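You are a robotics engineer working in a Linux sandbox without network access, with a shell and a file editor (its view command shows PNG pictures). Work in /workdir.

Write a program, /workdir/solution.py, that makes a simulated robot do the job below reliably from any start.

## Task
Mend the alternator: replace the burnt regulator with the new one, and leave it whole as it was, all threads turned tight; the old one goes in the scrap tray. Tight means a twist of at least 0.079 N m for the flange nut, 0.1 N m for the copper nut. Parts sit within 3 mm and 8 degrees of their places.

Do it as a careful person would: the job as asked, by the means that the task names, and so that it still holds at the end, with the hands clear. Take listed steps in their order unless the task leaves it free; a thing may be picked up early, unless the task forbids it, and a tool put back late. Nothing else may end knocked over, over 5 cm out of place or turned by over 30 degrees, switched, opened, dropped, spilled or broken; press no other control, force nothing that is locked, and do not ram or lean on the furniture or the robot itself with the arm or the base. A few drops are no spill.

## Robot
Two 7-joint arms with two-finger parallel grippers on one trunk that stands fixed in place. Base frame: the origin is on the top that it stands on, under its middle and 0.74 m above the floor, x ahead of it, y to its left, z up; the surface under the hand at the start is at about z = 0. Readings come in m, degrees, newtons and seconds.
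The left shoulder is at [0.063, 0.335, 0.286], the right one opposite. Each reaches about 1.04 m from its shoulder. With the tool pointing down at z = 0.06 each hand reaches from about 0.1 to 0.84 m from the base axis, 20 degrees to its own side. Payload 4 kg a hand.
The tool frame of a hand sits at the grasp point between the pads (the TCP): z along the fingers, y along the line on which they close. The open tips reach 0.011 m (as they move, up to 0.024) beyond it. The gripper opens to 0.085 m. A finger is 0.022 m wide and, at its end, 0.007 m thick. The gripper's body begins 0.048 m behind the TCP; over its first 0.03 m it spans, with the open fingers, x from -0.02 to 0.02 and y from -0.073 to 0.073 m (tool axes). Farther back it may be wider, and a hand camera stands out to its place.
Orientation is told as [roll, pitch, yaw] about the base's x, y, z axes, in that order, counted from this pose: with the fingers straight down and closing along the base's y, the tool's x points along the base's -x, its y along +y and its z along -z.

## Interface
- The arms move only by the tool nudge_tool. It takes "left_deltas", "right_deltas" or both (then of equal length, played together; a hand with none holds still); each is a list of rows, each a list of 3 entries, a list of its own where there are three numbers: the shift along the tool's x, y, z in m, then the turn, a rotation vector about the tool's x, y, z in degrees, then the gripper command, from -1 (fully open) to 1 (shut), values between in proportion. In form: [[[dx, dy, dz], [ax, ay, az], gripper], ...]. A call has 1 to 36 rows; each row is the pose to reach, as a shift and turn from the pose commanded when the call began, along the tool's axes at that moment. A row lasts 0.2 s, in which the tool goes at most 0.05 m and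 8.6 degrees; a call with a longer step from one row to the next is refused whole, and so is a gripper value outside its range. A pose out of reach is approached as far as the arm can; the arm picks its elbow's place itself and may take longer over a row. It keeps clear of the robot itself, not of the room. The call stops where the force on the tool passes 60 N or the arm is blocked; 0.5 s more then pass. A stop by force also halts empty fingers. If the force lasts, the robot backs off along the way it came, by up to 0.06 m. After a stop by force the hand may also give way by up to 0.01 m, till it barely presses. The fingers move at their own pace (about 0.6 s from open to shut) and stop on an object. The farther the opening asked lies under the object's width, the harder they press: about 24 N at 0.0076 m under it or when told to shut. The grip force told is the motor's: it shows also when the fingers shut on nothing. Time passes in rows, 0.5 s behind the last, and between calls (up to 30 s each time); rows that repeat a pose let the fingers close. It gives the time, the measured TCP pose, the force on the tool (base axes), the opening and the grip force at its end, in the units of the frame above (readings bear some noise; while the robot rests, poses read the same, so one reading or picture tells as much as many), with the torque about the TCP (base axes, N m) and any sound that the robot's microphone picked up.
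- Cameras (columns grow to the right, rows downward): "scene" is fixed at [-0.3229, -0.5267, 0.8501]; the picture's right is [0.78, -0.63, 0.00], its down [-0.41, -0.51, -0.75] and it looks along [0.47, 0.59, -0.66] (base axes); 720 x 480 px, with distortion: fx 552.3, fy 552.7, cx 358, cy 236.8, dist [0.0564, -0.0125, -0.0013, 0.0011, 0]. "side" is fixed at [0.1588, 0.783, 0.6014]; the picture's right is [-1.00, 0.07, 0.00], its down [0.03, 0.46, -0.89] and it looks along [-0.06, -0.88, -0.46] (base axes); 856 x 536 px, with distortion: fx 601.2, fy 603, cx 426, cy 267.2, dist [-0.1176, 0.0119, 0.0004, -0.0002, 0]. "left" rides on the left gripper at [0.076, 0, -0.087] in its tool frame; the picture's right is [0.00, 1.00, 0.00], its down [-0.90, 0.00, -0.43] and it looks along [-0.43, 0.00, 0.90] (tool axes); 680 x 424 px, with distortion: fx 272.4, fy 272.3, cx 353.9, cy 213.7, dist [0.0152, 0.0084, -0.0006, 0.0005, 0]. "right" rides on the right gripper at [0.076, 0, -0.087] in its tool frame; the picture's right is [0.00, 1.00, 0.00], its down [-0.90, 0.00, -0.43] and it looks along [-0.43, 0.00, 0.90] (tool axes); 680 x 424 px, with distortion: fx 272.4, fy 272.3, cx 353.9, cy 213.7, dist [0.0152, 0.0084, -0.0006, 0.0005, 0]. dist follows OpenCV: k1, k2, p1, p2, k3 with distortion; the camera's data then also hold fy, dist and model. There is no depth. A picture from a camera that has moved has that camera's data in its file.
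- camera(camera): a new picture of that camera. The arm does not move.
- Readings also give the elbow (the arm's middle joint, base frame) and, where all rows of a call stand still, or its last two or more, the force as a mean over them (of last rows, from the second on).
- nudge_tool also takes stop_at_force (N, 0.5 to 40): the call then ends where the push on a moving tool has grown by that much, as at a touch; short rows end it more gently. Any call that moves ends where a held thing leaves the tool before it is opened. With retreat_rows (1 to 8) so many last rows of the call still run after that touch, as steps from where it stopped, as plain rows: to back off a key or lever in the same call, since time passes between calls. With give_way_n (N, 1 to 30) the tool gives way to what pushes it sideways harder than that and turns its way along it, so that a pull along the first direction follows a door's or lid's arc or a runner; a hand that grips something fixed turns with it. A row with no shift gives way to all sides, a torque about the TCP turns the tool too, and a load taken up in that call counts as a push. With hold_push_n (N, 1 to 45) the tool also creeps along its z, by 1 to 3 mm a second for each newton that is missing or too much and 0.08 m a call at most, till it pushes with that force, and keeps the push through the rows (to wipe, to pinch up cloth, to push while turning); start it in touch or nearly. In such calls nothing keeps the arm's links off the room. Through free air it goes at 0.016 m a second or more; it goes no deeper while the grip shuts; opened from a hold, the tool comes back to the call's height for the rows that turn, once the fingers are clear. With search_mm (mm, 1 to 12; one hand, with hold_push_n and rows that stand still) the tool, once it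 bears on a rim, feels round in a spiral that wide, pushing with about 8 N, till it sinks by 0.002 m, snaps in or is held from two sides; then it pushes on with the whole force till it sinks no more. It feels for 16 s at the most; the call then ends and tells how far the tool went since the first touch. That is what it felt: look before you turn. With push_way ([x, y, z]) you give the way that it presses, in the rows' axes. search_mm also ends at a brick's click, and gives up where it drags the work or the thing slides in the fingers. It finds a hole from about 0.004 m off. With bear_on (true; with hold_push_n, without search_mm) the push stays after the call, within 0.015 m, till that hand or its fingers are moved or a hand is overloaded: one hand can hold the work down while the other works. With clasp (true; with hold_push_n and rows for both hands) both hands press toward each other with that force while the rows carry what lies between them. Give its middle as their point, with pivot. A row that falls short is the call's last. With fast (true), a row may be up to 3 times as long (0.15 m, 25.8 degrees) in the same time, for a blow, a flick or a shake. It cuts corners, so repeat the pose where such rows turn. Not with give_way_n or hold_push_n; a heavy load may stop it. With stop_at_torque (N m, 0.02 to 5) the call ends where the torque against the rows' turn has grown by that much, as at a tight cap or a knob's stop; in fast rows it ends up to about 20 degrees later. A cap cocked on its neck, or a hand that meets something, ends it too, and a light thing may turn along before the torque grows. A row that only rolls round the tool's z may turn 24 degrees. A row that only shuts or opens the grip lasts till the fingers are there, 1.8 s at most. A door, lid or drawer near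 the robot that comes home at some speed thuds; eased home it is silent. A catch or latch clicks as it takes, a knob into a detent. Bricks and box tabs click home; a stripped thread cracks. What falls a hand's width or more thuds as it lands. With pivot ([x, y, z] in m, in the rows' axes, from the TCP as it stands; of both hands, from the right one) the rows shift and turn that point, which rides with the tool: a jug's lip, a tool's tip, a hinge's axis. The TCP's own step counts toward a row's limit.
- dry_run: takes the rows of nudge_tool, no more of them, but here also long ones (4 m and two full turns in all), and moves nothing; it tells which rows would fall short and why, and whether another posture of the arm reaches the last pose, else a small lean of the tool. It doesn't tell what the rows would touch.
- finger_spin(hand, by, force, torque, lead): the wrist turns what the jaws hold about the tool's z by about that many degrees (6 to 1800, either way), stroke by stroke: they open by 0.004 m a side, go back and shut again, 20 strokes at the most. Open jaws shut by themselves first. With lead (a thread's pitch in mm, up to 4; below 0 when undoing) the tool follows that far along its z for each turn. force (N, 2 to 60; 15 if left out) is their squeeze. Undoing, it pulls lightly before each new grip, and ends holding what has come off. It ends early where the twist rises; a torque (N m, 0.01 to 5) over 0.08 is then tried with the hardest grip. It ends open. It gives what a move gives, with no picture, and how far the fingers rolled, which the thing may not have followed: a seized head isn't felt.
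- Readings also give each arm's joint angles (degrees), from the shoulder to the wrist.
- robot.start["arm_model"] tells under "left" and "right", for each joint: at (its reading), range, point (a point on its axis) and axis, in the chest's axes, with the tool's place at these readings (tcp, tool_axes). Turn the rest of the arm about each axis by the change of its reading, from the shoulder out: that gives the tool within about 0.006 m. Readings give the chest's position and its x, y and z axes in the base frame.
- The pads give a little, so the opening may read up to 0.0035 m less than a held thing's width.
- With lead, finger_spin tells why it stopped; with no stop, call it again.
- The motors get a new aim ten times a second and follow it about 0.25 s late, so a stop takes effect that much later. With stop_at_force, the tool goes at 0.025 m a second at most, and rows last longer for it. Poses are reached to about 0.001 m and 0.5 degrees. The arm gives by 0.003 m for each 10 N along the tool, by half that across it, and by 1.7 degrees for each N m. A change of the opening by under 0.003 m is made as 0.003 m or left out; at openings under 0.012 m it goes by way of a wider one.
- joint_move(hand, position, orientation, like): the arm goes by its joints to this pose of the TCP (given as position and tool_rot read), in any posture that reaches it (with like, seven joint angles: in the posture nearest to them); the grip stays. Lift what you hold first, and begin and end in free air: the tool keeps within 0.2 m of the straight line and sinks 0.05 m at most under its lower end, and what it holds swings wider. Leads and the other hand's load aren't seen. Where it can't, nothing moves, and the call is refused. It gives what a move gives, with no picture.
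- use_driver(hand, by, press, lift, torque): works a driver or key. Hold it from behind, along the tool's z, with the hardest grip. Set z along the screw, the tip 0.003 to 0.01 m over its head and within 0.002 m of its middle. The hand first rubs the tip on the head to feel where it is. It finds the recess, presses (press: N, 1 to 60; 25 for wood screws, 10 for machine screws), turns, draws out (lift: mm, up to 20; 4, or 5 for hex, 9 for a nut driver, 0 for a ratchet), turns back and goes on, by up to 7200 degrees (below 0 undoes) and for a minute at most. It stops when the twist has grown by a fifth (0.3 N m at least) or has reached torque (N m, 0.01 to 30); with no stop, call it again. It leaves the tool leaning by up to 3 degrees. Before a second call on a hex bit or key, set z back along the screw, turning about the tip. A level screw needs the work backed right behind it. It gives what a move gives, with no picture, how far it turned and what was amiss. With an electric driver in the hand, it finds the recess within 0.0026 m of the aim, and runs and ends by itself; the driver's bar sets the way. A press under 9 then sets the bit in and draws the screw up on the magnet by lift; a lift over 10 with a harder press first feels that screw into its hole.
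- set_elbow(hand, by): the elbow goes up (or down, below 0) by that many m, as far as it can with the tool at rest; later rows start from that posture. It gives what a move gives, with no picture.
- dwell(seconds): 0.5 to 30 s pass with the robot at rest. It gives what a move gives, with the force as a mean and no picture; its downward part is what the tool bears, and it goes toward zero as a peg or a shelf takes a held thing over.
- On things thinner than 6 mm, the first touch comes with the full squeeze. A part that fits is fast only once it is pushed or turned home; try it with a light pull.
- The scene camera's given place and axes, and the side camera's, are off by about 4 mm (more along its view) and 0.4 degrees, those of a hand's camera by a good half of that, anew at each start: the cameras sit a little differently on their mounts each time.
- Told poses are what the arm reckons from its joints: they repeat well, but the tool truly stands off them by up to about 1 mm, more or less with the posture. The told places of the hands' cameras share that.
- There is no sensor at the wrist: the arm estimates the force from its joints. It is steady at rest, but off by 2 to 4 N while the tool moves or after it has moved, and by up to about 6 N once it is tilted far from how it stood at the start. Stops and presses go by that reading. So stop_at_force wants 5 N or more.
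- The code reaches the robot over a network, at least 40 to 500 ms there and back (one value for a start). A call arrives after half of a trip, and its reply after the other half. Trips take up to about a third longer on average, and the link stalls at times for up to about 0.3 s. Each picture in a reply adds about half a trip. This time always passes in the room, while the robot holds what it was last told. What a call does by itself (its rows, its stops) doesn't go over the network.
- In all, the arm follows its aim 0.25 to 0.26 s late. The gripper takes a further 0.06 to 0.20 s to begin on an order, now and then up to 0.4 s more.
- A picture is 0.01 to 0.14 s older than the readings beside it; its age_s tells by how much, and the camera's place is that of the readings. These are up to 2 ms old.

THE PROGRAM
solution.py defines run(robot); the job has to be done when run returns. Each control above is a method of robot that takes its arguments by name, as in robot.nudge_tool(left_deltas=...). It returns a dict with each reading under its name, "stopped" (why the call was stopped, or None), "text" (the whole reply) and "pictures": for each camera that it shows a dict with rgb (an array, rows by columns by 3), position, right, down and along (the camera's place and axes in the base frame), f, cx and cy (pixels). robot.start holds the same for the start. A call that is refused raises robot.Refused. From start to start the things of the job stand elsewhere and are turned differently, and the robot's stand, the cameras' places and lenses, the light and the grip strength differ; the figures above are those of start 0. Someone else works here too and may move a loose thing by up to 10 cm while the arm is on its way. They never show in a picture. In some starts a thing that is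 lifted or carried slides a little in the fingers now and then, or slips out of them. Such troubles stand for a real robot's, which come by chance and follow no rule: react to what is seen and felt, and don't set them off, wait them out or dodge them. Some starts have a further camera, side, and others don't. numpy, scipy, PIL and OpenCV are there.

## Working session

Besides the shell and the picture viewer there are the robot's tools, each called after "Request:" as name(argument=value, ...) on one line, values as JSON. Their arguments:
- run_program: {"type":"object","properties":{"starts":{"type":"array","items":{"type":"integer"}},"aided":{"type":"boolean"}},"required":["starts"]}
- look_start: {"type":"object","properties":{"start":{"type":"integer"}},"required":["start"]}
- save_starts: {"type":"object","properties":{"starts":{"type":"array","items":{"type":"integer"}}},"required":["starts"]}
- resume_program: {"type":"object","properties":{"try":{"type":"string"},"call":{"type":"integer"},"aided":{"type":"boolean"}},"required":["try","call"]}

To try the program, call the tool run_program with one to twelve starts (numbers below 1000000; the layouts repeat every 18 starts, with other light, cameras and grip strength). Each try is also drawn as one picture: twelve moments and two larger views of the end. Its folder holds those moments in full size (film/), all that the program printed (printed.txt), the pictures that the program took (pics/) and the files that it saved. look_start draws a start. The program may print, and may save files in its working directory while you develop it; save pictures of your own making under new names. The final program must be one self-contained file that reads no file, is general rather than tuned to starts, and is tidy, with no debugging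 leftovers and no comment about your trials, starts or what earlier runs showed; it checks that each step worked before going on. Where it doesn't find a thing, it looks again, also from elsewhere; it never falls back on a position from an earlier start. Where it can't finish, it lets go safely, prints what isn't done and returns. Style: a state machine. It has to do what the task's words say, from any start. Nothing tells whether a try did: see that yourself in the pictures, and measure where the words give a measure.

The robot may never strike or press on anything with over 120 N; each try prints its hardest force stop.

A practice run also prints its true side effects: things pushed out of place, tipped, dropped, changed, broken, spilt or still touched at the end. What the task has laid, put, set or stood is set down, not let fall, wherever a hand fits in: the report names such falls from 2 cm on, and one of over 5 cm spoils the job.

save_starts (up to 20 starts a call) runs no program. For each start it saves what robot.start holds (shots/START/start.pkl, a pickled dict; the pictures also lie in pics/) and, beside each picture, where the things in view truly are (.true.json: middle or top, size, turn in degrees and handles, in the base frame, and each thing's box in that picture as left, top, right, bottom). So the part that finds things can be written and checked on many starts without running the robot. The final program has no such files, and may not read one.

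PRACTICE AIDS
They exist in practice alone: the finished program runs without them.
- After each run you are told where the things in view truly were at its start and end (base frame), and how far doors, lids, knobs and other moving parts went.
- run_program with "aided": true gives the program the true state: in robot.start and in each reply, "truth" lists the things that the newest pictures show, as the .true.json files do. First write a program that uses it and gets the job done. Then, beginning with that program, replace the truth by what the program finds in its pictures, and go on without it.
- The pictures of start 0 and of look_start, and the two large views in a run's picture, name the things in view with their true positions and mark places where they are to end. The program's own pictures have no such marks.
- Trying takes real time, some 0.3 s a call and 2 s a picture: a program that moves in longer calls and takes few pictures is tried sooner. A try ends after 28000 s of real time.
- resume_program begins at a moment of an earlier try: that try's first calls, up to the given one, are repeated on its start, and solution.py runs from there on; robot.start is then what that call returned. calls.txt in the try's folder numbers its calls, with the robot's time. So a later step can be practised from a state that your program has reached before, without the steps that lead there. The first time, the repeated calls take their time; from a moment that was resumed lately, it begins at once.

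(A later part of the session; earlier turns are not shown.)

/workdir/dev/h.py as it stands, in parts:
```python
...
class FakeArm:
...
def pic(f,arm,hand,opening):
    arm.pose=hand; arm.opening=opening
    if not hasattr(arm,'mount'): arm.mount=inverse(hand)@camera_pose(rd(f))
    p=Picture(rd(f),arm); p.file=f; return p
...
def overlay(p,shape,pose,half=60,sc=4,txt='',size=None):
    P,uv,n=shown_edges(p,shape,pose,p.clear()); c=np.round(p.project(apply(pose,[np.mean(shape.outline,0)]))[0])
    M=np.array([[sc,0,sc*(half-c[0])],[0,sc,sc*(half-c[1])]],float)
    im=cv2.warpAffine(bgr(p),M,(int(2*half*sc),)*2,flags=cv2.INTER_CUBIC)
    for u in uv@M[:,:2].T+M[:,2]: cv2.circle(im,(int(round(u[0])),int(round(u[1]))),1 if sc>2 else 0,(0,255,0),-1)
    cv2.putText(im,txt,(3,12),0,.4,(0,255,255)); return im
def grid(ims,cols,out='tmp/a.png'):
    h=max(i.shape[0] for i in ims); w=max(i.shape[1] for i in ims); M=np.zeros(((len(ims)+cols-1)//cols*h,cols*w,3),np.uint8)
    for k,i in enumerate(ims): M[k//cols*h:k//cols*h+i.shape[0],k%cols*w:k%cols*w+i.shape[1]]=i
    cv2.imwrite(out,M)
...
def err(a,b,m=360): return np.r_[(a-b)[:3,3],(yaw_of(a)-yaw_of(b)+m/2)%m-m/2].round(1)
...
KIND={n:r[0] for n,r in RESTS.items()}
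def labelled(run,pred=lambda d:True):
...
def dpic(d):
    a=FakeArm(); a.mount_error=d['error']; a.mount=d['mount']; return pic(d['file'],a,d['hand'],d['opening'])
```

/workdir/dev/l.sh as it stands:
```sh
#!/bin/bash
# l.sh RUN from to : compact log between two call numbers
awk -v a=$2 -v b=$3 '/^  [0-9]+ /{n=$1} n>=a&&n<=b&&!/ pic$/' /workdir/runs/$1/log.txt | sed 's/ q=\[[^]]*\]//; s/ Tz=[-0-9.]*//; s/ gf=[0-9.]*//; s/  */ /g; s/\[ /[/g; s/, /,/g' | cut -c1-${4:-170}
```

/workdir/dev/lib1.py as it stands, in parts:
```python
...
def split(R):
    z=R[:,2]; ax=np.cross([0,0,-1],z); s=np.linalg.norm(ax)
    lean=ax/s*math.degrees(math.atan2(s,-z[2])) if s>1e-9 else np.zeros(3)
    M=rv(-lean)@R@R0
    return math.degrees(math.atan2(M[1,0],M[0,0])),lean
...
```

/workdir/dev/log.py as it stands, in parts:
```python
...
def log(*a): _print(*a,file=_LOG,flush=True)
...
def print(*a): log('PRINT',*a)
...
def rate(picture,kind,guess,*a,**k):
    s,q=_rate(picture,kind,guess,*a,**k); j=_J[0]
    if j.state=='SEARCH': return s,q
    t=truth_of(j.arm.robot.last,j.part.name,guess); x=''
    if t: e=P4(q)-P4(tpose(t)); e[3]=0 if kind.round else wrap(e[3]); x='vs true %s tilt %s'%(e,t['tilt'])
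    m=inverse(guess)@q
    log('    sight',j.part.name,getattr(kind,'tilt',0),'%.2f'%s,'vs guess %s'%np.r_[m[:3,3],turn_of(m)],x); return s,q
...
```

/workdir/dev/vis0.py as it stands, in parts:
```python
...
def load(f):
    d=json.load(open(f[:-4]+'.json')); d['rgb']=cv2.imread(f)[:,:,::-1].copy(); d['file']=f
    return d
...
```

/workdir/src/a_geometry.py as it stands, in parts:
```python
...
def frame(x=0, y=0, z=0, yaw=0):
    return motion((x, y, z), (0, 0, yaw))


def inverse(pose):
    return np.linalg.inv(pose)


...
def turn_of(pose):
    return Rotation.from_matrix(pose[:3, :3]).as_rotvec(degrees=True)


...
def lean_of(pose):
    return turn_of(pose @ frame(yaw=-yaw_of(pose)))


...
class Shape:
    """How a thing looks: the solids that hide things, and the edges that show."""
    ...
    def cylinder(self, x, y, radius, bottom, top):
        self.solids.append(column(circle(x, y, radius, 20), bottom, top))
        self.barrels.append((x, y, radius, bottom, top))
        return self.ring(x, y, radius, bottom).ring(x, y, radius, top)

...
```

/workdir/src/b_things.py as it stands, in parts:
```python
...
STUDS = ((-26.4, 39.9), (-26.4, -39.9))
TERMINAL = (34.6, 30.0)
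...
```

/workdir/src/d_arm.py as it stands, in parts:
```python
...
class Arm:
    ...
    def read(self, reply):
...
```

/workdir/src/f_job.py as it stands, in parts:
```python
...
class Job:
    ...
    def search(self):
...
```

```bash
cd /workdir && sed -n 40,60p dev/h.py; python3 - <<'P'
exec(open('/workdir/dev/h.py').read())
run='runs/030_start108'
D=pickle.load(open(run+'/pics.pkl','rb')); fs=sorted(f for f in glob.glob(run+'/pics/*.png') if not os.path.basename(f).startswith('000'))
ims=[]
for i,(d,f) in enumerate(zip(D,fs)):
    if d['n'] in (207,210,213,177):
        a=FakeArm(); a.mount=d['mount']; a.mount_error=d['error']; p=pic(f,a,d['hand'],d['opening'])
        sh=Shape(2)
        for s in STUDS: sh.cylinder(*s,3,134,173)
        sh.cylinder(*TERMINAL,4,134,188); sh.cylinder(0,0,8,134,155)
        ims.append(overlay(p,sh,d['alt'],half=150,sc=2,txt=str(d['n'])))
grid(ims,2)
P
```

```text
    assert len(fs)==len(D),(run,len(fs),len(D))
    M={}
    for side in {d['side'] for d in D}:
        ms=[inverse(d['hand'])@camera_pose(json.load(open(f[:-4]+'.json'))) for d,f in zip(D,fs) if d['side']==side and d['place']!='HAND']
        v=np.median([np.r_[m[:3,3],turn_of(inverse(ms[0])@m)] for m in ms],0); M[side]=motion(v[:3],turn_of(ms[0]@motion(turn=v[3:])))
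    for d,f in zip(D,fs):
        d['file']=f; d['run']=run; d['mount']=M[d['side']]; d['hand']=camera_pose(json.load(open(f[:-4]+'.json')))@inverse(d['mount'])
        if d['part'] and d['place']!='UNKNOWN' and pred(d):
            d['exp']=d['hand']@inverse(d['grip']) if d['place']=='HAND' else d['alt']@d['seat'] if d['place']=='SEAT' else d['pose']
            ts=[t for t in d['truth'] or [] if t['name']==d['part']]
            d['t']=min(ts,key=lambda t:np.linalg.norm(1000*np.array(t['centre'])-d['exp'][:3,3])) if ts else None
            d['true']=tpose(d['t']) if ts else None
            yield d
def dpic(d):
    a=FakeArm(); a.mount_error=d['error']; a.mount=d['mount']; return pic(d['file'],a,d['hand'],d['opening'])
```

View /workdir/tmp/a.png

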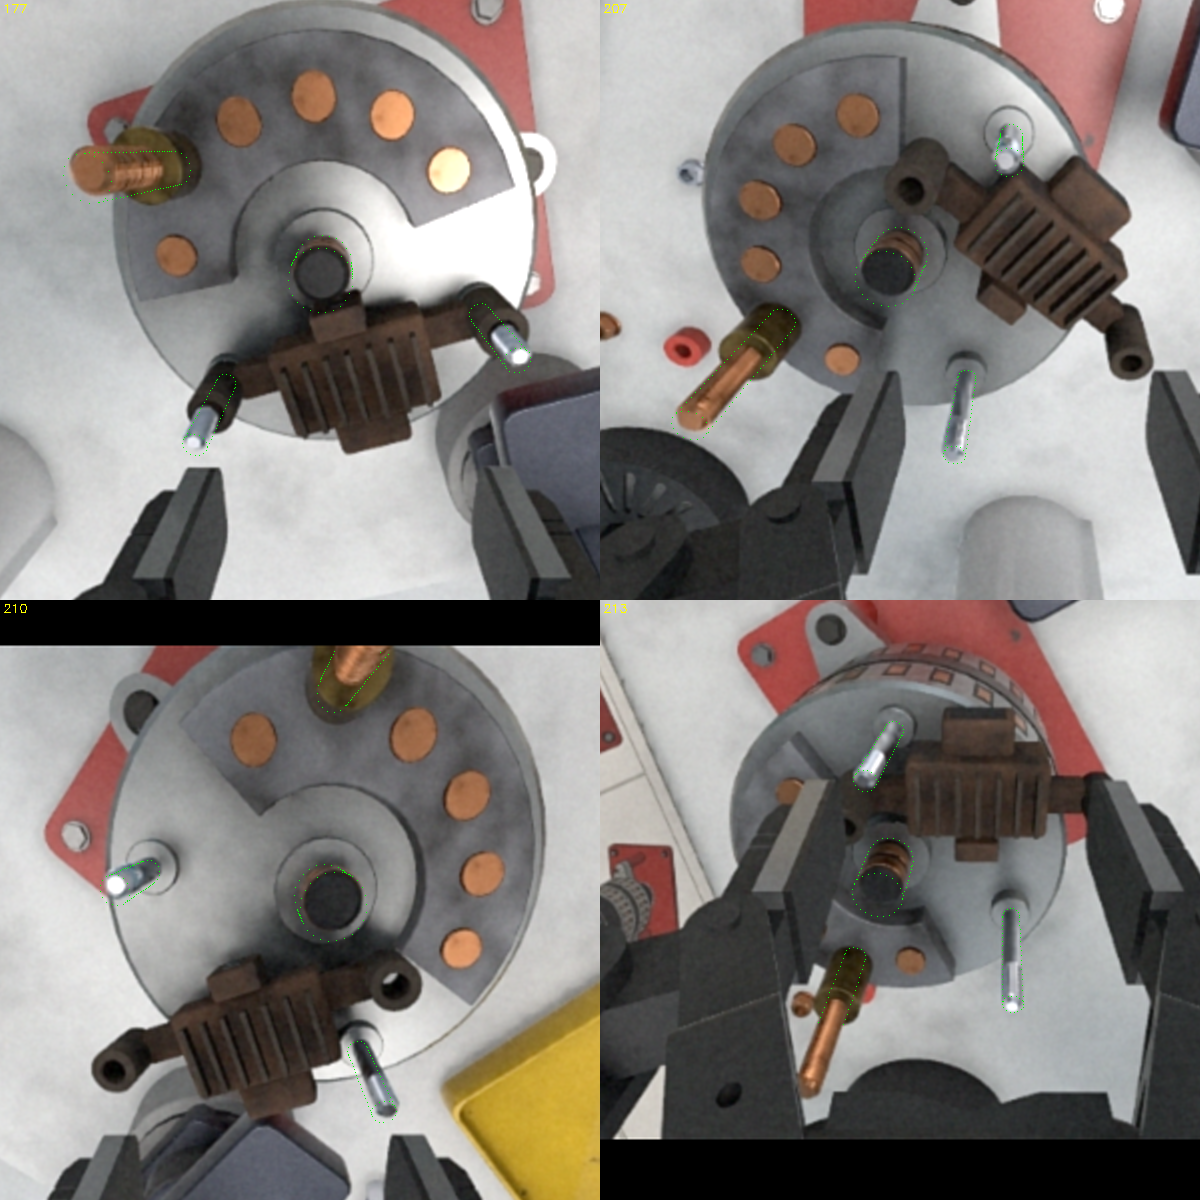

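```bash
cd /workdir && grep SURVEY runs/030_start122/log.txt; dev/l.sh 030_start122 180 222 150 | sed 's/stopped in row.*/STOP/'
```

```text
STATE SURVEY None None call 0 t 0 cpu 0
SURVEY [149.8 120.5   0.   -0.1] [462.5 117.5   0.    4. ] [187.5 -60.    0.   85.5] [ 107.5 -203.     0.   -30. ] [-1.9  1.8  4.7]
 180 [514] l 9 [183. -44.2 29.3 -79.4] w=43.9 F=[-0.3,-0.7,4.1] T [19.6 0.6 -25.2 0.4] tilt 0 
 181 [515] l 1 [182.9 -44. 27.6 -79.4] w=58.1 F=[-0.6,-1.3,1.1] T [19.8 0.7 -23.5 0.4] tilt 0 
 182 [517] l 4 [182.9 -43.8 72.4 -79.4] w=58.1 F=[-0.3,0.2,-0.3] T [20.2 0.7 -68.3 0.4] tilt 0 
 sight burnt regulator 0.0 1.53 vs guess [0.7 -1.2 0. 0. 0. -0. ] vs true [-1.7 -1.2 0. -0.4] tilt 0
STATE PICK_UP new regulator 0.0 call 183 t 517 cpu 15
 185 [522] l 18 [89.8 -192.2 69.6 -30. ] w=58.1 F=[-0.9,-1.5,-0.4] T [20.5 -2.3 -69.6 -1. ] tilt 0 
 sight new regulator 0.0 1.39 vs guess [1.3 -2.6 0. 0. 0. -1.3] vs true [0.8 -1.6 0. -0.3] tilt 0
 188 [527] l 14 [90.7 -195.7 55.2 -31.4] w=58.1 F=[0.0,0.4,0.5] T [18. 0.8 -55.2 0.4] tilt 0 
 189 [530] l 8 [89.9 -195.7 24.8 -31.4] w=58.1 F=[-0.4,0.0,0.8] T [18.6 1.3 -24.8 0.4] tilt 0 
 190 [531] l 1 [90. -195.8 25.2 -31.4] w=43.9 F=[-0.4,-0.1,0.6] T [19. 0.4 -25.2 0.4] tilt 0 
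 191 [533] l 5 [89.5 -195.9 45.3 -31.4] w=43.9 F=[0.1,0.9,-1.9] T [19.4 0.8 -25.3 0.4] tilt 0 
STATE FIT new regulator 0.0 call 191 t 533 cpu 15
 193 [538] l 19 [104.1 120. 203.6 -0.2] w=43.9 F=[-0.4,1.4,-1.2] T [19.3 0.2 -25.6 0.2] tilt 0 
 sight new regulator 0.0 1.00 vs guess [0. -0.7 -0.2 3.1 0.4 -1.7] vs true [0.7 0.3 -0.1 -2. ] tilt 0
 195 [540] l 2 [103.9 121.7 203.9 1.6] w=43.9 F=[-0.6,-0.1,-0.2] T [19.3 0.4 -27. 0.4] tilt 3 
 196 [541] l 2 [103.9 121.6 203.9 1.6] w=43.9 F=[-0.7,-0.1,-0.2] T [19.3 0.6 -28. 0.4] tilt 3 
 197 [543] l 17 [104.9 120.8 194.6 1.1] w=43.9 F=[4.0,-0.6,1.7] T [18.3 1.6 -27.7 -0.1] tilt 4 STOP
 198 [545] l 3 [103.4 121.5 203.9 1.5] w=43.9 F=[0.1,-0.4,0.0] T [18.8 0.8 -28. 0.5] tilt 3 
 sight new regulator 0.0 1.03 vs guess [-0.2 -0.7 -0.5 3.1 0.4 -1.8] vs true [1. 0. 2.3 -2.4] tilt 3
 200 [547] l 2 [104.6 121.6 204.9 2. ] w=43.9 F=[-0.4,-0.8,-0.5] T [18.7 1.5 -28. 0. ] tilt 3 
 201 [548] l 2 [104.5 121.7 204.8 2. ] w=43.9 F=[-0.3,-0.7,-0.5] T [18.8 1.4 -27.9 0. ] tilt 3 
 202 [550] l 17 [104.9 120.6 194.8 1.4] w=43.9 F=[-0.5,0.8,1.6] T [19.4 1.8 -27.8 0.6] tilt 4 STOP
 203 [551] l 3 [105.1 121.2 204.7 2. ] w=43.9 F=[-0.4,0.6,-2.4] T [19.2 0.7 -27.8 0. ] tilt 3 
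 sight new regulator 0.0 1.04 vs guess [0. -0.8 -0.2 3. 0.2 -1.9] vs true [0.7 0.4 2. -2. ] tilt 3
 205 [553] l 2 [102.1 121.7 204.5 1.9] w=43.9 F=[0.0,1.0,-1.8] T [19.2 0.2 -27.6 0.1] tilt 3 
 206 [554] l 2 [102.2 121.7 204.5 1.9] w=43.9 F=[0.0,0.9,-1.9] T [19.1 0.2 -27.6 0.1] tilt 3 
 207 [556] l 17 [102. 121.7 200.5 2. ] w=43.9 F=[-0.3,-0.4,1.4] T [19.3 1.1 -27.6 0. ] tilt 3 STOP
 208 [557] l 2 [102.4 121.4 204.3 1.9] w=43.9 F=[-0.6,0.2,-0.9] T [18.9 0.5 -27.4 0.1] tilt 3 
 sight new regulator 0.0 1.02 vs guess [-0.2 -0.7 -0.4 3.1 0.2 -1.8] vs true [1.2 0.3 1.4 -1.9] tilt 3
 210 [559] l 2 [104. 122.3 204.6 1.9] w=43.9 F=[-1.6,1.7,-1.4] T [19.2 0.9 -27.7 0.1] tilt 4 
 211 [560] l 2 [103.9 122.3 204.5 1.9] w=43.9 F=[-1.5,1.7,-1.3] T [19.3 0.9 -27.6 0.1] tilt 4 
 212 [562] l 17 [104.4 121.6 199.3 1.7] w=43.9 F=[0.8,1.0,-0.5] T [18.6 0.8 -28.5 0.3] tilt 4 STOP
 213 [563] l 3 [104.5 123. 204. 1.7] w=43.9 F=[0.5,-0.3,-0.6] T [18.8 1.2 -28. 0.3] tilt 3 
 sight new regulator 0.0 1.03 vs guess [-0.1 -0.7 -0.3 3.1 0. -1.9] vs true [1. -0.4 2.3 -2.2] tilt 3
 215 [565] l 2 [104.1 120.8 203.6 1.7] w=43.9 F=[-0.1,0.9,0.2] T [19.4 1.2 -27.5 0.3] tilt 3 
 216 [567] l 2 [103.4 119.8 204.5 1.7] w=43.9 F=[-0.1,0.7,-0.9] T [19.1 1.2 -27.4 0.3] tilt 3 
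 217 [568] l 17 [104.5 119.9 198.8 1.7] w=43.9 F=[0.8,1.2,0.2] T [18.9 1. -26.8 0.3] tilt 3 STOP
 218 [570] l 3 [103.9 120.1 203.8 1.7] w=43.9 F=[0.4,1.7,-1.4] T [18.6 1. -27.7 0.3] tilt 3 
 sight new regulator 0.0 1.01 vs guess [-0.1 -0.8 -0.3 2.9 -0.2 -2. ] vs true [1.3 -0.3 1.8 -2.3] tilt 3
 220 [572] l 2 [105.7 121.2 204.6 2.2] w=43.9 F=[-0.4,0.9,-0.7] T [18.9 0.9 -27.4 -0.2] tilt 3 
 221 [573] l 2 [106.4 121.8 204. 2.2] w=43.9 F=[-0.4,1.1,-0.8] T [19.1 1.1 -26.9 -0.2] tilt 3 
 222 [575] l 17 [106.3 121. 196.5 2.1] w=43.9 F=[-1.6,0.8,1.6] T [19.2 1. -27.4 -0.1] tilt 3 STOP
```

```bash
cd /workdir && python3 - <<'P'
exec(open('/workdir/dev/h.py').read())
ims=[]
for d in labelled('runs/030_start122',lambda d:d['state']=='FIT' and d['part']=='new regulator' and d['n']<197):
    p=dpic(d); k=KIND[d['part']]
    pads=p.hand@frame(z=-18)
    s,q=rate(p,k,d['exp'],(1.5,.3,1.5,2,4,4),pads)
    s2,q2=rate(p,k,d['exp'],(1.5,.3,1.5,0,4,0),pads)
    print(d['n'],s,s2,turn_of(inverse(d['exp'])@q2),err(q2,d['true']),turn_of(d['error']))
    ims+= [overlay(p,k.shape,d['true'],half=150,sc=2,txt='true'),overlay(p,k.shape,q,half=150,sc=2,txt='est')]
grid(ims,2)
P
```

```text
194 1.0092143761207057 1.06178752586253 [-0.    0.46  0.  ] [ 0.9 -0.5  0.4 -0.3] [-0.13  0.17  0.17]
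```

View /workdir/tmp/a.png

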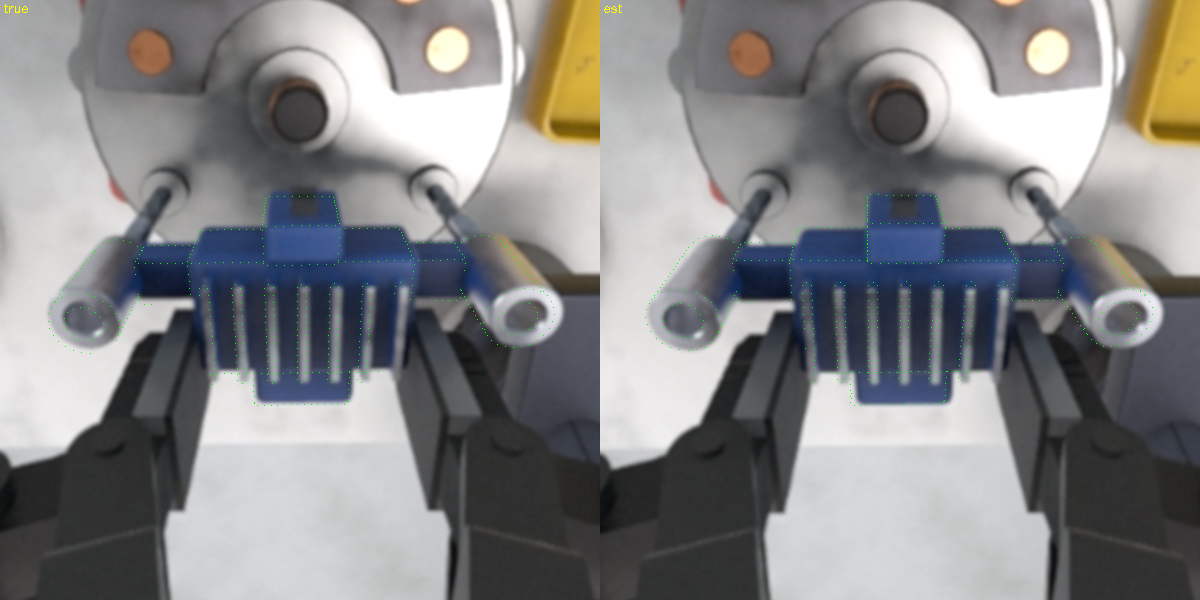

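```bash
cd /workdir && cat > dev/v20.py <<'P'
exec(open('/workdir/dev/h.py').read())
import sys
rows={}
for run in sorted(glob.glob('runs/02[3-9]_*')+glob.glob('runs/030_*')):
    try: L=list(labelled(run,lambda d:d['state']=='FIT' and d['place']=='HAND' and d['part'] in('new regulator','slip ring guard')))
    except Exception as e: continue
    done=set()
    for d in L:
        if d['true'] is None or d['part'] in done: continue
        done.add(d['part'])
        p=dpic(d); k=KIND[d['part']]; pads=p.hand@frame(z=-18)
        R=[]
        for sl in ((1.5,.3,1.5,2,4,4),(1.5,.3,1.5,0,4,0),(1.5,.3,1.5,0,4,1)):
            s,q=rate(p,k,d['exp'],sl,pads); R.append(np.r_[s,err(q,d['true']),lean_of(q)[:2]])
        rows.setdefault(d['part'],[]).append((run[5:],err(d['exp'],d['true']),d['t']['tilt'],R))
for part,rs in rows.items():
    print(part,len(rs))
    E=np.array([r[1] for r in rs]); print(' taken  mean',E.mean(0),'sd',E.std(0),'max',abs(E).max(0),'tilts',sorted(r[2] for r in rs)[-6:])
    for i in range(3):
        E=np.array([r[3][i] for r in rs]); print(' est',i,'mean',E.mean(0),'sd',E.std(0),'max',abs(E).max(0),'min score %.2f'%E[:,0].min())
    for r in rs:
        if abs(r[1]).max()>2.2 or r[2]>1: print('  ',r[0],r[1],r[2],r[3][0],r[3][1])
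P
python3 dev/v20.py
```

```text
new regulator 47
 taken  mean [ 0.47 -8.22 -0.84  0.11] sd [ 6.08 35.47 10.13 30.46] max [ 29.6 224.8  68.3 173.4] tilts [1, 1, 3, 3, 5, 11]
 est 0 mean [ 1.38  0.89 -8.01 -0.87 -0.59  0.11 -0.07] sd [ 0.37  6.41 34.7  10.75 30.42  0.43  1.54] max [  1.6   34.2  220.1   73.1  160.8    2.55   6.15] min score 0.00
 est 1 mean [ 1.36  0.92 -8.05 -0.9   0.11 -0.02 -0.01] sd [ 0.37  6.41 34.7  10.74 30.46  0.17  1.45] max [  1.59  34.2  220.1   73.1  173.4    0.55   6.17] min score 0.00
 est 2 mean [ 1.38  0.89 -8.04 -0.87  0.03 -0.02 -0.09] sd [ 0.37  6.41 34.7  10.75 30.45  0.17  1.55] max [  1.59  34.2  220.1   73.1  170.9    0.56   6.16] min score 0.00
   023_start10 [-2.3 -0.4  7.1 -0.1] 11 [ 1.39 -1.1  -0.5   4.5  -0.1   0.01  6.15] [ 1.39 -1.2  -0.5   4.5  -0.1  -0.08  6.17]
   023_start15 [3.  0.3 3.4 0.5] 5 [1.44 1.   0.3  1.6  0.5  0.14 4.8 ] [1.45 1.   0.3  1.6  0.5  0.05 4.81]
   023_start70 [ 2.7 -1.3  0.3 -0.2] 0 [ 1.56  1.6  -1.2   0.3   0.2   0.11  0.32] [ 1.51  1.6  -1.2   0.3  -0.2   0.03 -0.02]
   024_start88 [ 2.8 -2.4 -0.4 -0.3] 0 [ 1.53  1.7  -2.3  -0.3  -0.2   0.25  0.45] [ 1.5   1.7  -2.4  -0.3  -0.3  -0.11  0.44]
   024_start89 [-2.3 -2.   0.4 -1.2] 0 [ 1.47 -1.9  -1.9   0.9  -0.8   0.37  0.88] [ 1.41 -1.8  -2.    0.9  -1.2   0.14  0.03]
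   027_start23 [ 29.6 -87.7  -1.3 173.4] 3 [  0.    34.2  -87.5   -5.9  160.8    0.17   0.08] [  0.    34.2  -87.5   -5.9  173.4    0.17   0.08]
   029_start101 [0.1 2.4 0.5 0.1] 0 [ 1.41  0.4   2.1   0.9  -0.2  -0.21 -0.25] [ 1.41  0.5   2.1   1.    0.1  -0.31 -0.53]
   029_start92 [-2.5  0.6  0.8  0. ] 0 [ 1.46 -0.9   0.5   1.6  -0.1   0.11 -2.43] [ 1.46 -0.7   0.5   1.1   0.    0.03  0.77]
   029_start93 [ 2.1 -2.6 -0.2  0. ] 0 [ 1.49  1.2  -2.9   0.3  -0.2   0.21 -0.2 ] [ 1.48  1.3  -2.9   0.3   0.    0.05 -0.16]
   029_start94 [ 3.  -1.6  0.4  0. ] 1 [ 1.46  3.   -1.6   0.7   0.   -0.35 -0.35] [ 1.46  3.   -1.5   0.7   0.   -0.16 -0.32]
   029_start95 [-4.4  0.6 -0.1 -0.1] 0 [ 1.6  -2.1   0.7   0.2  -0.1   0.03  0.12] [ 1.59 -2.1   0.6   0.2  -0.1  -0.16  0.09]
   029_start96 [ 2.5 -1.1  0.2 -0.1] 0 [ 1.52  1.8  -1.1   0.5   0.2   0.13  0.6 ] [ 1.48  1.9  -1.1   0.6  -0.1   0.1   0.21]
   029_start97 [-2.7  0.8  0.3 -0. ] 0 [ 1.47 -1.5   0.8   0.5  -0.3  -0.16 -0.19] [ 1.46 -1.6   0.8   0.4  -0.   -0.38 -0.2 ]
   029_start98 [-3.7 -0.5 -0.4 -1. ] 0 [ 1.38 -2.   -0.5  -0.1  -0.6   0.53 -0.51] [ 1.31 -2.   -0.6  -0.2  -1.    0.12 -0.14]
   030_start103 [ 5.2  0.6  0.4 -0.2] 0 [ 1.54  3.5   0.6   0.7  -0.2   0.35  0.22] [ 1.54  3.5   0.6   0.7  -0.2   0.31  0.22]
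   030_start105 [ 1.6 -2.7  0.3 -0.1] 0 [ 1.47  0.4  -2.6   0.1   0.1   0.07  0.17] [ 1.47  0.4  -2.7   0.1  -0.1  -0.14 -0.25]
   030_start107 [-5.7 -0.4  0.9 -0.1] 0 [ 1.48 -3.4  -0.3   0.9   0.1  -0.14  1.13] [ 1.47 -3.4  -0.3   0.8  -0.1  -0.16  1.01]
   030_start117 [ 14.7 -63.3  10.7 -83.6] 0 [  0.    13.6  -58.8    6.1  -95.1    0.05   0.02] [  0.    13.6  -58.8    6.1  -83.6    0.05   0.02]
   030_start119 [ 2.7  1.6 -0.6  0. ] 0 [ 1.47  2.5   1.6   0.1   0.1  -0.51 -0.57] [ 1.47  2.4   1.7   0.    0.   -0.27 -0.57]
   030_start120 [ -21.2 -224.8  -68.3  -80.8] 3 [   0.    -22.7  -220.1   -73.1   -92.8    -0.08   -0.06] [   0.    -22.7  -220.1   -73.1   -80.8    -0.08   -0.06]
   030_start121 [-1.8 -2.4  0.3 -0.3] 0 [ 1.42 -1.3  -2.2   0.3   0.4   0.02 -0.03] [ 1.32 -1.4  -2.3   0.3  -0.3  -0.07 -0.18]
slip ring guard 44
 taken  mean [-2.93 -4.5  -2.8  -1.4 ] sd [21.69 27.75 18.55 13.17] max [144.3 186.2 124.4  85.8] tilts [1, 1, 1, 2, 3, 4]
 est 0 mean [ 1.31 -2.59 -4.41 -1.5  -1.65  0.01  0.47] sd [ 0.24 21.76 27.09 19.45 14.65  0.54  0.8 ] max [  1.53 144.9  181.8  128.8   96.5    2.94   3.27] min score 0.00
 est 1 mean [ 1.28 -2.52 -4.41 -1.28 -1.4  -0.04  0.63] sd [ 0.23 21.78 27.09 19.49 13.17  0.18  0.88] max [  1.5  144.9  181.8  128.8   85.8    0.39   3.46] min score 0.00
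 est 2 mean [ 1.29 -2.57 -4.41 -1.4  -1.49 -0.04  0.58] sd [ 0.24 21.77 27.09 19.47 13.66  0.18  0.82] max [  1.49 144.9  181.8  128.8   89.4    0.39   3.35] min score 0.00
   023_start1 [ 3.  -1.4 -0.5 -0.3] 0 [ 1.39  1.4  -1.5  -0.1   0.5  -0.45 -0.22] [ 1.38  1.3  -1.5  -0.2  -0.3  -0.26 -0.36]
   023_start15 [0.9 0.4 0.2 4. ] 0 [ 1.39  1.5   0.5   0.    0.   -0.03  0.09] [ 1.25  2.8   0.4   3.5   4.   -0.24  1.53]
   023_start2 [ 2.3 -2.   0.9  2.9] 4 [ 1.24 -0.   -1.9   1.    1.4   0.01  3.27] [ 1.3   0.2  -2.    1.5   2.9  -0.1   3.46]
   023_start70 [ 3.  -1.2 -0.2  1. ] 0 [ 1.53  2.1  -1.2   0.8   0.6   0.34  0.21] [ 1.48  2.1  -1.2   0.8   1.    0.21  0.26]
   023_start75 [-1.4  1.4 -0.3  4.1] 1 [ 1.45 -0.5   1.2   2.2   4.2  -0.56  1.1 ] [ 1.39 -0.5   1.2   2.1   4.1  -0.35  1.08]
   023_start81 [ 2.5 -1.2  0.6 -0.1] 0 [ 1.45  2.4  -1.2   3.2  -1.7  -0.34  0.57] [ 1.4   2.5  -1.1   3.3  -0.1  -0.05  0.72]
   024_start10 [ 2.8 -1.6  0.5  7. ] 2 [ 1.41  1.5  -1.8   0.3   2.8  -0.61  1.14] [ 1.24  1.8  -1.7   1.    7.    0.13  1.7 ]
   024_start15 [1.4 1.1 0.6 9.9] 1 [1.23 1.5  1.4  1.1  7.   0.46 1.01] [ 1.16  1.4   1.2   0.9   9.9  -0.15  0.99]
   024_start81 [ 2.6 -1.1 -0.3  1.9] 0 [ 1.34  2.4  -1.2   1.7  -1.8  -0.67  0.28] [ 1.4   2.9  -1.1   2.6   1.9  -0.01  0.75]
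   024_start82 [-0.7  3.1 -0.4 -3.3] 0 [ 1.41  0.8   3.1   1.9  -3.1   0.49  0.57] [ 1.41  0.8   3.    2.   -3.3   0.26  0.53]
   024_start83 [ 2.5 -1.6 -0.4 -0. ] 0 [ 1.51  2.9  -1.5   2.8  -1.5   0.15  0.97] [ 1.45  3.   -1.5   3.   -0.    0.15  0.87]
   024_start86 [-2.9  1.  -0.2 -0.1] 1 [ 1.26 -2.    1.   -0.2   1.2  -0.28 -0.36] [ 1.28 -2.1   1.   -0.4  -0.1  -0.28 -0.47]
   024_start89 [-1.6 -1.8 -0.4 -2.3] 0 [ 1.41 -2.2  -1.6   0.   -0.9   0.29  0.29] [ 1.34 -2.2  -1.8   0.   -2.3  -0.06  0.32]
   029_start100 [2.7 1.2 0.5 0.8] 0 [1.39 2.4  1.2  3.5  0.7  0.09 1.54] [1.35 2.4  1.2  3.5  0.8  0.03 1.57]
   029_start101 [-2.   2.8 -0.3  0.1] 0 [1.18 0.8  2.7  2.2  1.7  0.01 0.4 ] [ 1.19  0.8   2.7   2.2   0.1  -0.1   0.4 ]
   029_start102 [-2.8 -0.5  0.3 -0.9] 0 [ 1.37 -1.7  -0.3   1.   -0.7   0.57 -0.63] [ 1.36 -1.8  -0.4   0.9  -0.9   0.24 -0.48]
   029_start92 [ 2.9 -1.9  0.3 -0.2] 0 [ 1.4   1.8  -1.9   0.6   0.5   0.16 -0.47] [ 1.35  1.9  -1.8   0.6  -0.2   0.29 -0.57]
   029_start93 [ 1.1 -2.4 -0.5 -0.7] 0 [ 1.49  0.6  -2.6  -0.1   0.1  -0.07 -0.22] [ 1.5   0.6  -2.6  -0.2  -0.7  -0.24 -0.22]
   029_start94 [ 3.7 -1.2 -0.1  4.5] 0 [ 1.36  2.5  -1.1   0.6   0.9   0.33  0.19] [ 1.33  2.5  -1.    0.8   4.5   0.17  0.49]
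   029_start95 [-3.9  1.5  0.5  1. ] 0 [ 1.39 -2.5   1.6   0.3   0.3   0.13 -0.41] [ 1.38 -2.5   1.6   0.3   1.   -0.15 -0.31]
   029_start96 [ 1.5 -1.7 -0.3  3.7] 1 [ 1.49  0.7  -1.6   0.2   0.8   0.1   0.9 ] [ 1.39  1.8  -1.7   2.8   3.7  -0.03  1.99]
   029_start97 [-4.7  0.7 -0.5  1.1] 0 [ 1.16 -1.4   0.8   1.6   0.8   0.09  0.92] [ 1.15 -1.5   0.8   1.5   1.1  -0.27  0.76]
   029_start98 [-4.4 -0.1 -0.5  0.1] 0 [ 1.02 -1.3  -0.3  -0.2   3.1   0.13 -0.47] [ 1.1  -1.4  -0.2  -0.4   0.1   0.31 -0.57]
   029_start99 [ 1.7 -2.6 -0.1 -5. ] 3 [ 1.36  0.3  -2.5   0.6  -0.7   0.34  2.2 ] [ 1.19  0.4  -2.5   1.   -5.    0.02  2.5 ]
   030_start103 [ 4.   0.2 -0.6  0.7] 0 [ 1.53  2.4   0.3  -0.4  -1.    0.31 -0.22] [ 1.44  2.4   0.3  -0.5   0.7   0.13 -0.23]
   030_start105 [ 1.1 -2.5  0.5  0. ] 0 [ 1.43  0.3  -2.4   1.7   2.3   0.33  0.85] [ 1.44  0.1  -2.5   1.4   0.   -0.39  0.98]
   030_start107 [-4.4  0.1  0.2 -0. ] 0 [ 1.15 -2.9   0.3   0.3  -0.4   0.12  0.21] [ 1.24 -2.9   0.3   0.3  -0.   -0.33  0.09]
   030_start110 [-4.9 -0.1  0.2  2.2] 0 [ 0.99 -2.1   0.    1.5   1.8   0.26  0.06] [ 0.99 -2.2  -0.    1.5   2.2  -0.01  0.15]
   030_start119 [ 2.   2.  -0.4 -8. ] 0 [ 1.29  2.5   2.    2.   -6.8  -0.03  0.19] [ 1.22  2.3   1.9   1.8  -8.   -0.26  0.15]
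   030_start120 [-144.3 -186.2 -124.4  -85.8] 1 [   0.   -144.9  -181.8  -128.8   -96.5    -0.05    0.03] [   0.   -144.9  -181.8  -128.8   -85.8    -0.05    0.03]
```

```bash
cd /workdir && python3 - <<'P'
import glob,re
for r in sorted(glob.glob('runs/024_*')+glob.glob('runs/029_*')+glob.glob('runs/030_*')):
    L=open(r+'/log.txt').read().split('\n'); st='';out=[];lastT=''
    for l in L:
        if l.startswith('STATE'): st=l.split()[1][:3]; g='guard' in l
        m=re.search(r'sight slip ring guard \S+ (\S+) vs guess \[(.*?)\] vs true \[(.*?)\]',l)
        if m:
            gs=list(map(float,m[2].split())); t=list(map(float,m[3].split()))
            out.append('%s %.1f e%+.0f(g%+.0f)'%(st,float(m[1]),t[3],t[3]-gs[5]))
    print(r[5:],' | '.join(out[:6]))
P
```

```text
024_start10 PUT 0.9 e+0(g+2) | PIC 0.9 e+0(g+0) | FIT 0.9 e+3(g+7) | FIT 0.8 e+1(g+2)
024_start15 PUT 0.7 e+2(g+0) | PIC 0.7 e+2(g+2) | FIT 0.7 e+7(g+10) | FIT 0.9 e+2(g+7) | SEA 0.9 e-2(g+7) | PIC 0.9 e-1(g-2)
024_start81 PUT 0.6 e+1(g-0) | PIC 0.7 e+2(g+1) | FIT 0.8 e-1(g+2) | FIT 0.8 e+0(g-0)
024_start82 PUT 0.8 e+0(g+0) | PIC 0.6 e-3(g+0) | FIT 0.9 e-1(g-3) | FIT 0.8 e-0(g-3) | FIT 0.8 e-1(g-0)
024_start83 PUT 0.7 e-1(g-0) | PIC 0.6 e-1(g-1) | FIT 0.8 e-1(g+0) | FIT 0.9 e-0(g+0) | FIT 1.0 e+0(g-1)
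024_start84 PUT 0.8 e-1(g-0)
024_start85 PUT 0.8 e-0(g+0) | PIC 0.8 e-0(g-0) | FIT 0.8 e-1(g-1) | FIT 0.9 e-1(g-1) | FIT 0.9 e+0(g-1)
024_start86 PUT 0.8 e+0(g+0) | PIC 0.8 e+0(g+0) | FIT 0.8 e+1(g-0) | FIT 0.8 e-0(g+1)
024_start87 PUT 0.8 e+1(g-0) | PIC 0.7 e+1(g+1) | FIT 0.8 e+1(g+1) | FIT 0.9 e-1(g+1) | FIT 1.0 e-0(g-1)
024_start88 PUT 0.8 e-0(g-0) | PIC 0.9 e-0(g-0) | FIT 0.8 e-1(g+0) | FIT 0.9 e-1(g+0) | FIT 0.8 e+1(g-1)
024_start89 PUT 0.7 e-1(g-1) | PIC 0.7 e-2(g-1) | FIT 0.8 e-1(g-2) | FIT 0.8 e+2(g-0) | SEA 0.9 e-1(g-0)
024_start90 PUT 1.0 e+0(g+0) | PIC 1.0 e+0(g+0) | FIT 0.8 e-2(g+1) | FIT 0.8 e-1(g+1) | FIT 0.9 e-0(g-2)
029_start100 PUT 1.1 e+1(g+0) | PIC 1.1 e+1(g+1) | FIT 1.4 e+1(g+1) | FIT 1.4 e-1(g+1) | FIT 1.6 e-0(g-1)
029_start101 PUT 0.9 e+1(g+1) | PIC 0.8 e+0(g+1) | FIT 1.2 e+2(g+0) | FIT 1.3 e+0(g+0) | FIT 1.6 e+1(g+1)
029_start102 PUT 1.2 e-0(g+0) | PIC 1.2 e-0(g+0) | FIT 1.4 e-1(g-1) | FIT 1.5 e-1(g-1)
029_start91 PUT 1.2 e+0(g+0) | PIC 1.3 e+1(g+0) | FIT 1.3 e+2(g+1) | FIT 1.4 e+0(g+1) | FIT 1.3 e-0(g+1)
029_start92 PUT 1.3 e+0(g+0) | PIC 1.4 e+0(g+0) | FIT 1.4 e+0(g-0) | FIT 1.6 e+0(g+1)
029_start93 PUT 1.2 e+2(g+3) | PIC 1.4 e-1(g+2) | FIT 1.5 e+0(g-1) | FIT 1.3 e+1(g+0)
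029_start94 PUT 1.1 e+1(g-0) | PIC 1.0 e+0(g+1) | FIT 1.4 e+1(g+4) | FIT 1.6 e+0(g+1)
029_start95 PUT 1.4 e+0(g+0) | PIC 1.4 e+1(g+0) | FIT 1.4 e+0(g+1) | FIT 1.4 e-0(g+0)
029_start96 PUT 1.5 e-0(g+0) | PIC 1.5 e-0(g-0) | FIT 1.5 e+1(g+4) | FIT 1.6 e-0(g+0)
029_start97 PUT 1.2 e+0(g-0) | PIC 0.8 e+13(g+0) | PIC 1.3 e+1(g+1) | FIT 1.2 e+1(g+1) | FIT 1.2 e+0(g+1) | FIT 1.5 e+0(g+0)
029_start98 PUT 1.2 e-0(g+0) | PIC 1.2 e-0(g-0) | FIT 1.0 e+3(g+0) | FIT 1.4 e+1(g+3)
029_start99 PUT 1.4 e+1(g-0) | PIC 1.5 e+1(g+1) | FIT 1.4 e-1(g-5) | FIT 1.3 e+0(g-1)
030_start103 PUT 1.4 e-0(g+0) | PIC 1.5 e+0(g-0) | FIT 1.5 e-1(g+1) | FIT 1.6 e-0(g-1)
030_start104 PUT 1.2 e+0(g+0) | PIC 1.2 e+0(g+0) | FIT 1.4 e+1(g+1) | FIT 1.3 e+1(g+1) | FIT 1.6 e-0(g+0)
030_start105 PUT 1.4 e-0(g-1) | PIC 1.2 e+0(g-0) | FIT 1.4 e+2(g+0) | FIT 1.4 e-0(g+0) | FIT 1.2 e+0(g-0)
030_start106 PUT 1.2 e-2(g-1) | PIC 1.2 e-1(g-2) | FIT 1.2 e+3(g+0) | FIT 1.5 e-0(g+2)
030_start107 PUT 1.5 e+0(g-0) | PIC 1.5 e+0(g+0) | FIT 1.1 e-0(g+0) | FIT 1.6 e-1(g-1)
030_start108 PUT 1.4 e+1(g-0)
030_start110 PUT 1.1 e-1(g-1) | PIC 1.1 e+2(g-1) | FIT 1.0 e+2(g+2) | FIT 1.2 e+0(g+2) | FIT 1.4 e-1(g+0)
030_start117 PIC 1.1 e-32(g-33) | PIC 1.0 e-33(g-32) | PIC 1.0 e-32(g-33) | PIC 1.0 e-32(g-32)
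030_start119 PUT 0.9 e+0(g+0) | PIC 1.0 e-4(g+0) | FIT 1.3 e-7(g-8) | FIT 1.1 e-2(g-8) | FIT 1.4 e-1(g-2)
030_start120 PUT 1.2 e+1(g+0) | PIC 1.2 e+1(g+1) | FIT 1.4 e+1(g+5) | FIT 1.5 e+0(g+1)
030_start121 PUT 1.2 e-1(g+0) | PIC 1.1 e-1(g-1) | FIT 1.2 e-3(g-2) | FIT 1.4 e-1(g-2) | FIT 1.3 e+2(g-0)
030_start122 PUT 1.3 e+0(g+0) | PIC 1.4 e-0(g+0) | FIT 1.1 e+6(g-1) | FIT 1.1 e+5(g-1) | FIT 1.6 e+2(g+6)
```

```bash
cd /workdir && dev/l.sh 030_start107 145 152 150; grep -n 'rests\|places' runs/030_start107/log.txt | cut -c1-210 | head -12; python3 - <<'P'
exec(open('/workdir/dev/h.py').read())
ims=[]
for d in labelled('runs/030_start107',lambda d:d['part']=='flange nut' and d['place']=='LOOSE'):
    p=dpic(d); k=KIND[d['part']]
    if d['true'] is not None: ims+= [overlay(p,k.shape,d['exp'],half=60,sc=3,txt='%d'%d['n'])]
grid(ims[:6],3)
P
```

```text
 sight flange nut 0.0 1.57 vs guess [-0.7 0.5 0. 0. -0. 0. ] vs true [-1.5 -0.1 2.4 0. ] tilt 0
STATE PUT_ASIDE flange nut 0.0 call 145 t 455 cpu 13
 147 [464] l 36 [60.9 -208. 281.3 135.1] w=10.0 F=[-1.5,-1.0,1.0] T [-0.1 -0. -28.3 -150.1] tilt 0 
 148 [466] l 6 [60.4 -207.9 61.4 135.2] w=10.0 F=[-0.6,-1.9,3.4] T [-0.5 -0.3 -28.4 -150.2] tilt 0 
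 149 [469] l 9 [60.1 -208.6 27.9 135.2] w=10.0 F=[-0.6,0.4,7.3] T [0.4 -0.3 -27.9 -150.2] tilt 0 
 150 [471] l 1 [60.1 -208.5 27.8 135.2] w=24.3 F=[-0.6,-0.8,3.1] T [0.4 -0.2 -27.8 -150.2] tilt 0 
 151 [473] l 4 [60.1 -208. 71.4 134.9] w=24.3 F=[-0.3,-0.8,1.2] T [0.2 -0.1 -71.4 -149.9] tilt 0 
 sight flange nut 0.0 0.85 vs guess [0.3 -1.4 0. 0. 0. 0. ] vs true [0. -2. 0. 0.] tilt 0
PRINT flange nut: it does not lie where it was set down
NOTE LOOSE [([0.289,0.203,0.004],60.0,0),([0.06,-0.208,0.004],-105.0,0)]
STATE BACK_OFF flange nut 0.0 call 152 t 473 cpu 14
173:    places [[59.0, -207.0, 0.0], [87.0, 55.0, 0.0], [129.0, -69.0, 12.0], [71.0, 53.0, 0.0], [117.0, -51.0, 0.0], [53.0, -161.0, 0.0]] true [([289, 203, 4], 0), ([60, -208, 4], 0)]
176:    rests 1 [(180, 1.5, [59.0, -206.0, 0.0, 0.0]), (0.0, 1.21, [59.0, -206.0, 0.0, 0.0]), (104, 1.03, [59.0, -206.0, 0.0, 160.0])] bare True true ([60, -208, 4], 0)
296:    places [[59.0, -207.0, 0.0], [121.0, -39.0, 0.0], [329.0, -243.0, 0.0], [173.0, -125.0, 4.0], [125.0, -131.0, 4.0], [129.0, -71.0, 12.0]] true [([289, 203, 4], 0), ([60, -209, 4], 0)]
299:    rests 1 [(180, 1.1, [59.0, -207.0, 0.0, 0.0]), (0.0, 1.09, [57.0, -207.0, 0.0, 0.0]), (104, 0.97, [59.0, -207.0, 0.0, -176.0])] bare True true ([60, -209, 4], 0)
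302:    rests 2 [(0.0, 1.09, [56.0, -210.0, 0.0, 0.0]), (104, 0.93, [59.0, -207.0, 0.0, -176.0]), (180, 0.92, [57.0, -209.0, 0.0, 0.0])] bare True true ([60, -209, 4], 0)
306:    rests 3 [(104, 0.96, [59.0, -209.0, 0.0, -145.0]), (0.0, 0.87, [56.0, -210.0, 0.0, 0.0]), (180, 0.77, [57.0, -209.0, 0.0, 0.0])] bare True true ([60, -209, 4], 0)
332:    places [[59.0, -207.0, 0.0], [129.0, 91.0, 12.0], [251.0, -115.0, 4.0], [109.0, -153.0, 4.0], [85.0, 65.0, 0.0], [73.0, 87.0, 0.0]] true [([289, 203, 4], 0), ([60, -209, 4], 0)]
335:    rests 1 [(180, 1.21, [59.0, -207.0, 0.0, 0.0]), (0.0, 1.18, [59.0, -207.0, 0.0, 0.0]), (104, 0.84, [59.0, -207.0, 0.0, -140.0])] bare True true ([60, -209, 4], 0)
338:    rests 2 [(0.0, 1.09, [56.0, -210.0, 0.0, 0.0]), (180, 0.93, [59.0, -209.0, 0.0, 0.0]), (104, 0.81, [59.0, -207.0, 0.0, -140.0])] bare True true ([60, -209, 4], 0)
342:    rests 3 [(180, 0.85, [59.0, -209.0, 0.0, 0.0]), (0.0, 0.83, [56.0, -210.0, 0.0, 0.0]), (104, 0.75, [59.0, -207.0, 0.0, -140.0])] bare True true ([60, -209, 4], 0)
345:    rests 1 [(104, 0.85, [128.0, 91.0, 12.0, -4.0]), (0.0, 0.35, [130.0, 96.0, 12.0, 0.0]), (180, 0.29, [131.0, 89.0, 12.0, 0.0])] bare False true ([289, 203, 4], 0)
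348:    rests 2 [(104, 0.89, [126.0, 93.0, 12.0, -4.0]), (180, 0.36, [129.0, 94.0, 12.0, 0.0]), (0.0, 0.34, [128.0, 96.0, 12.0, 0.0])] bare False true ([289, 203, 4], 0)
```

View /workdir/tmp/a.png

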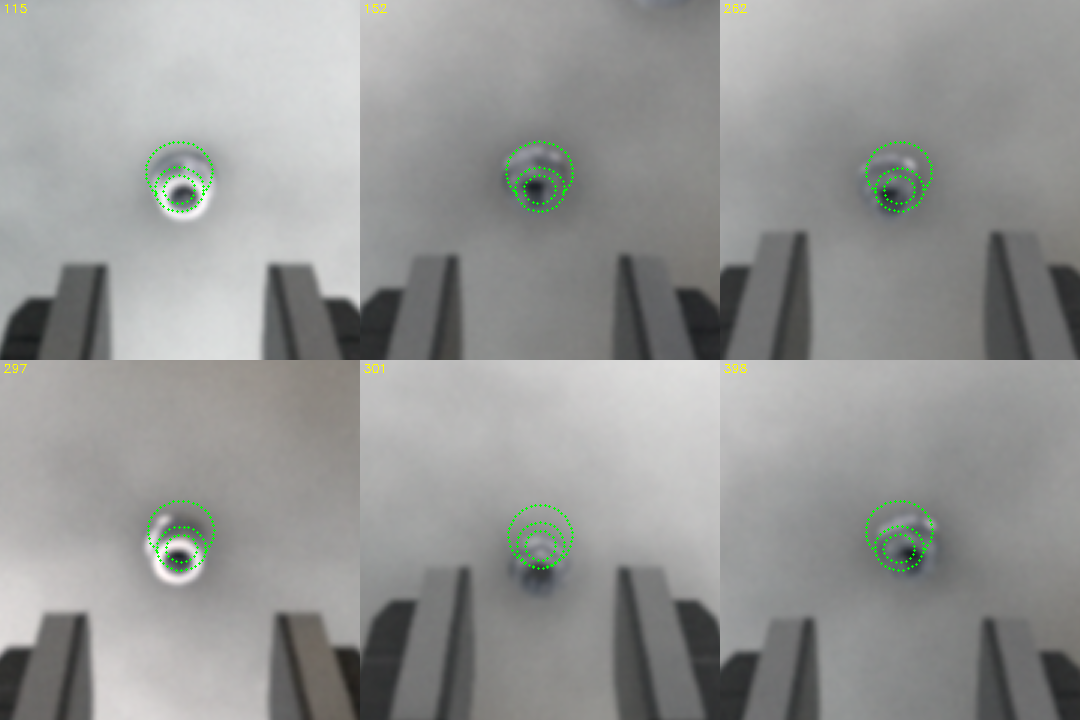

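```bash
cd /workdir && cat dev/ed.py && python3 - <<'P'
import glob,re,numpy as np,collections
S=collections.defaultdict(list)
for r in sorted(glob.glob('runs/029_*')+glob.glob('runs/030_*')):
    L=open(r+'/log.txt').read().split('\n'); st=''
    for i,l in enumerate(L):
        if l.startswith('STATE'): st=l.split()[1]
        m=re.search(r'sight (.*?) (0\.0) (\S+) vs guess \[(.*?)\] ?(?:vs true \[(.*?)\])?',l)
        if m and st in('PUT_ASIDE','PICK_UP','SCRAP'):
            t=np.array(m[5].split(),float) if m[5] else None
            S[m[1],t is not None and np.hypot(*t[:2])<5].append(float(m[3]))
for k in sorted(S): v=sorted(S[k]); print(k,len(v),v[:6] if k[1] else v[-6:])
P
```

```text
def sub(p,*pairs):
    p='/workdir/'+p; s=open(p).read()
    for a,b in pairs:
        if isinstance(a,tuple):
            i=s.index(a[0]); j=s.index(a[1],i); s=s[:i]+b+s[j:]
        else:
            assert s.count(a)==1,(p,a,s.count(a)); s=s.replace(a,b)
    open(p,'w').write(s)
('alternator cover', np.True_) 47 [1.38, 1.4, 1.43, 1.44, 1.5, 1.5]
('burnt regulator', np.True_) 25 [1.29, 1.32, 1.35, 1.42, 1.42, 1.43]
('copper nut', np.False_) 1 [0.04]
('copper nut', np.True_) 45 [1.62, 1.65, 1.68, 1.69, 1.72, 1.73]
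('flange nut', np.True_) 94 [0.85, 0.94, 1.02, 1.15, 1.17, 1.18]
('insulating bush', np.False_) 1 [0.03]
('insulating bush', np.True_) 45 [1.74, 1.76, 1.81, 1.82, 1.82, 1.83]
('new regulator', np.False_) 3 [0.01, 1.38, 1.42]
('new regulator', np.True_) 49 [1.17, 1.19, 1.3, 1.32, 1.32, 1.32]
('slip ring guard', np.False_) 1 [0.84]
('slip ring guard', np.True_) 45 [0.85, 0.88, 0.93, 1.02, 1.04, 1.05]
```

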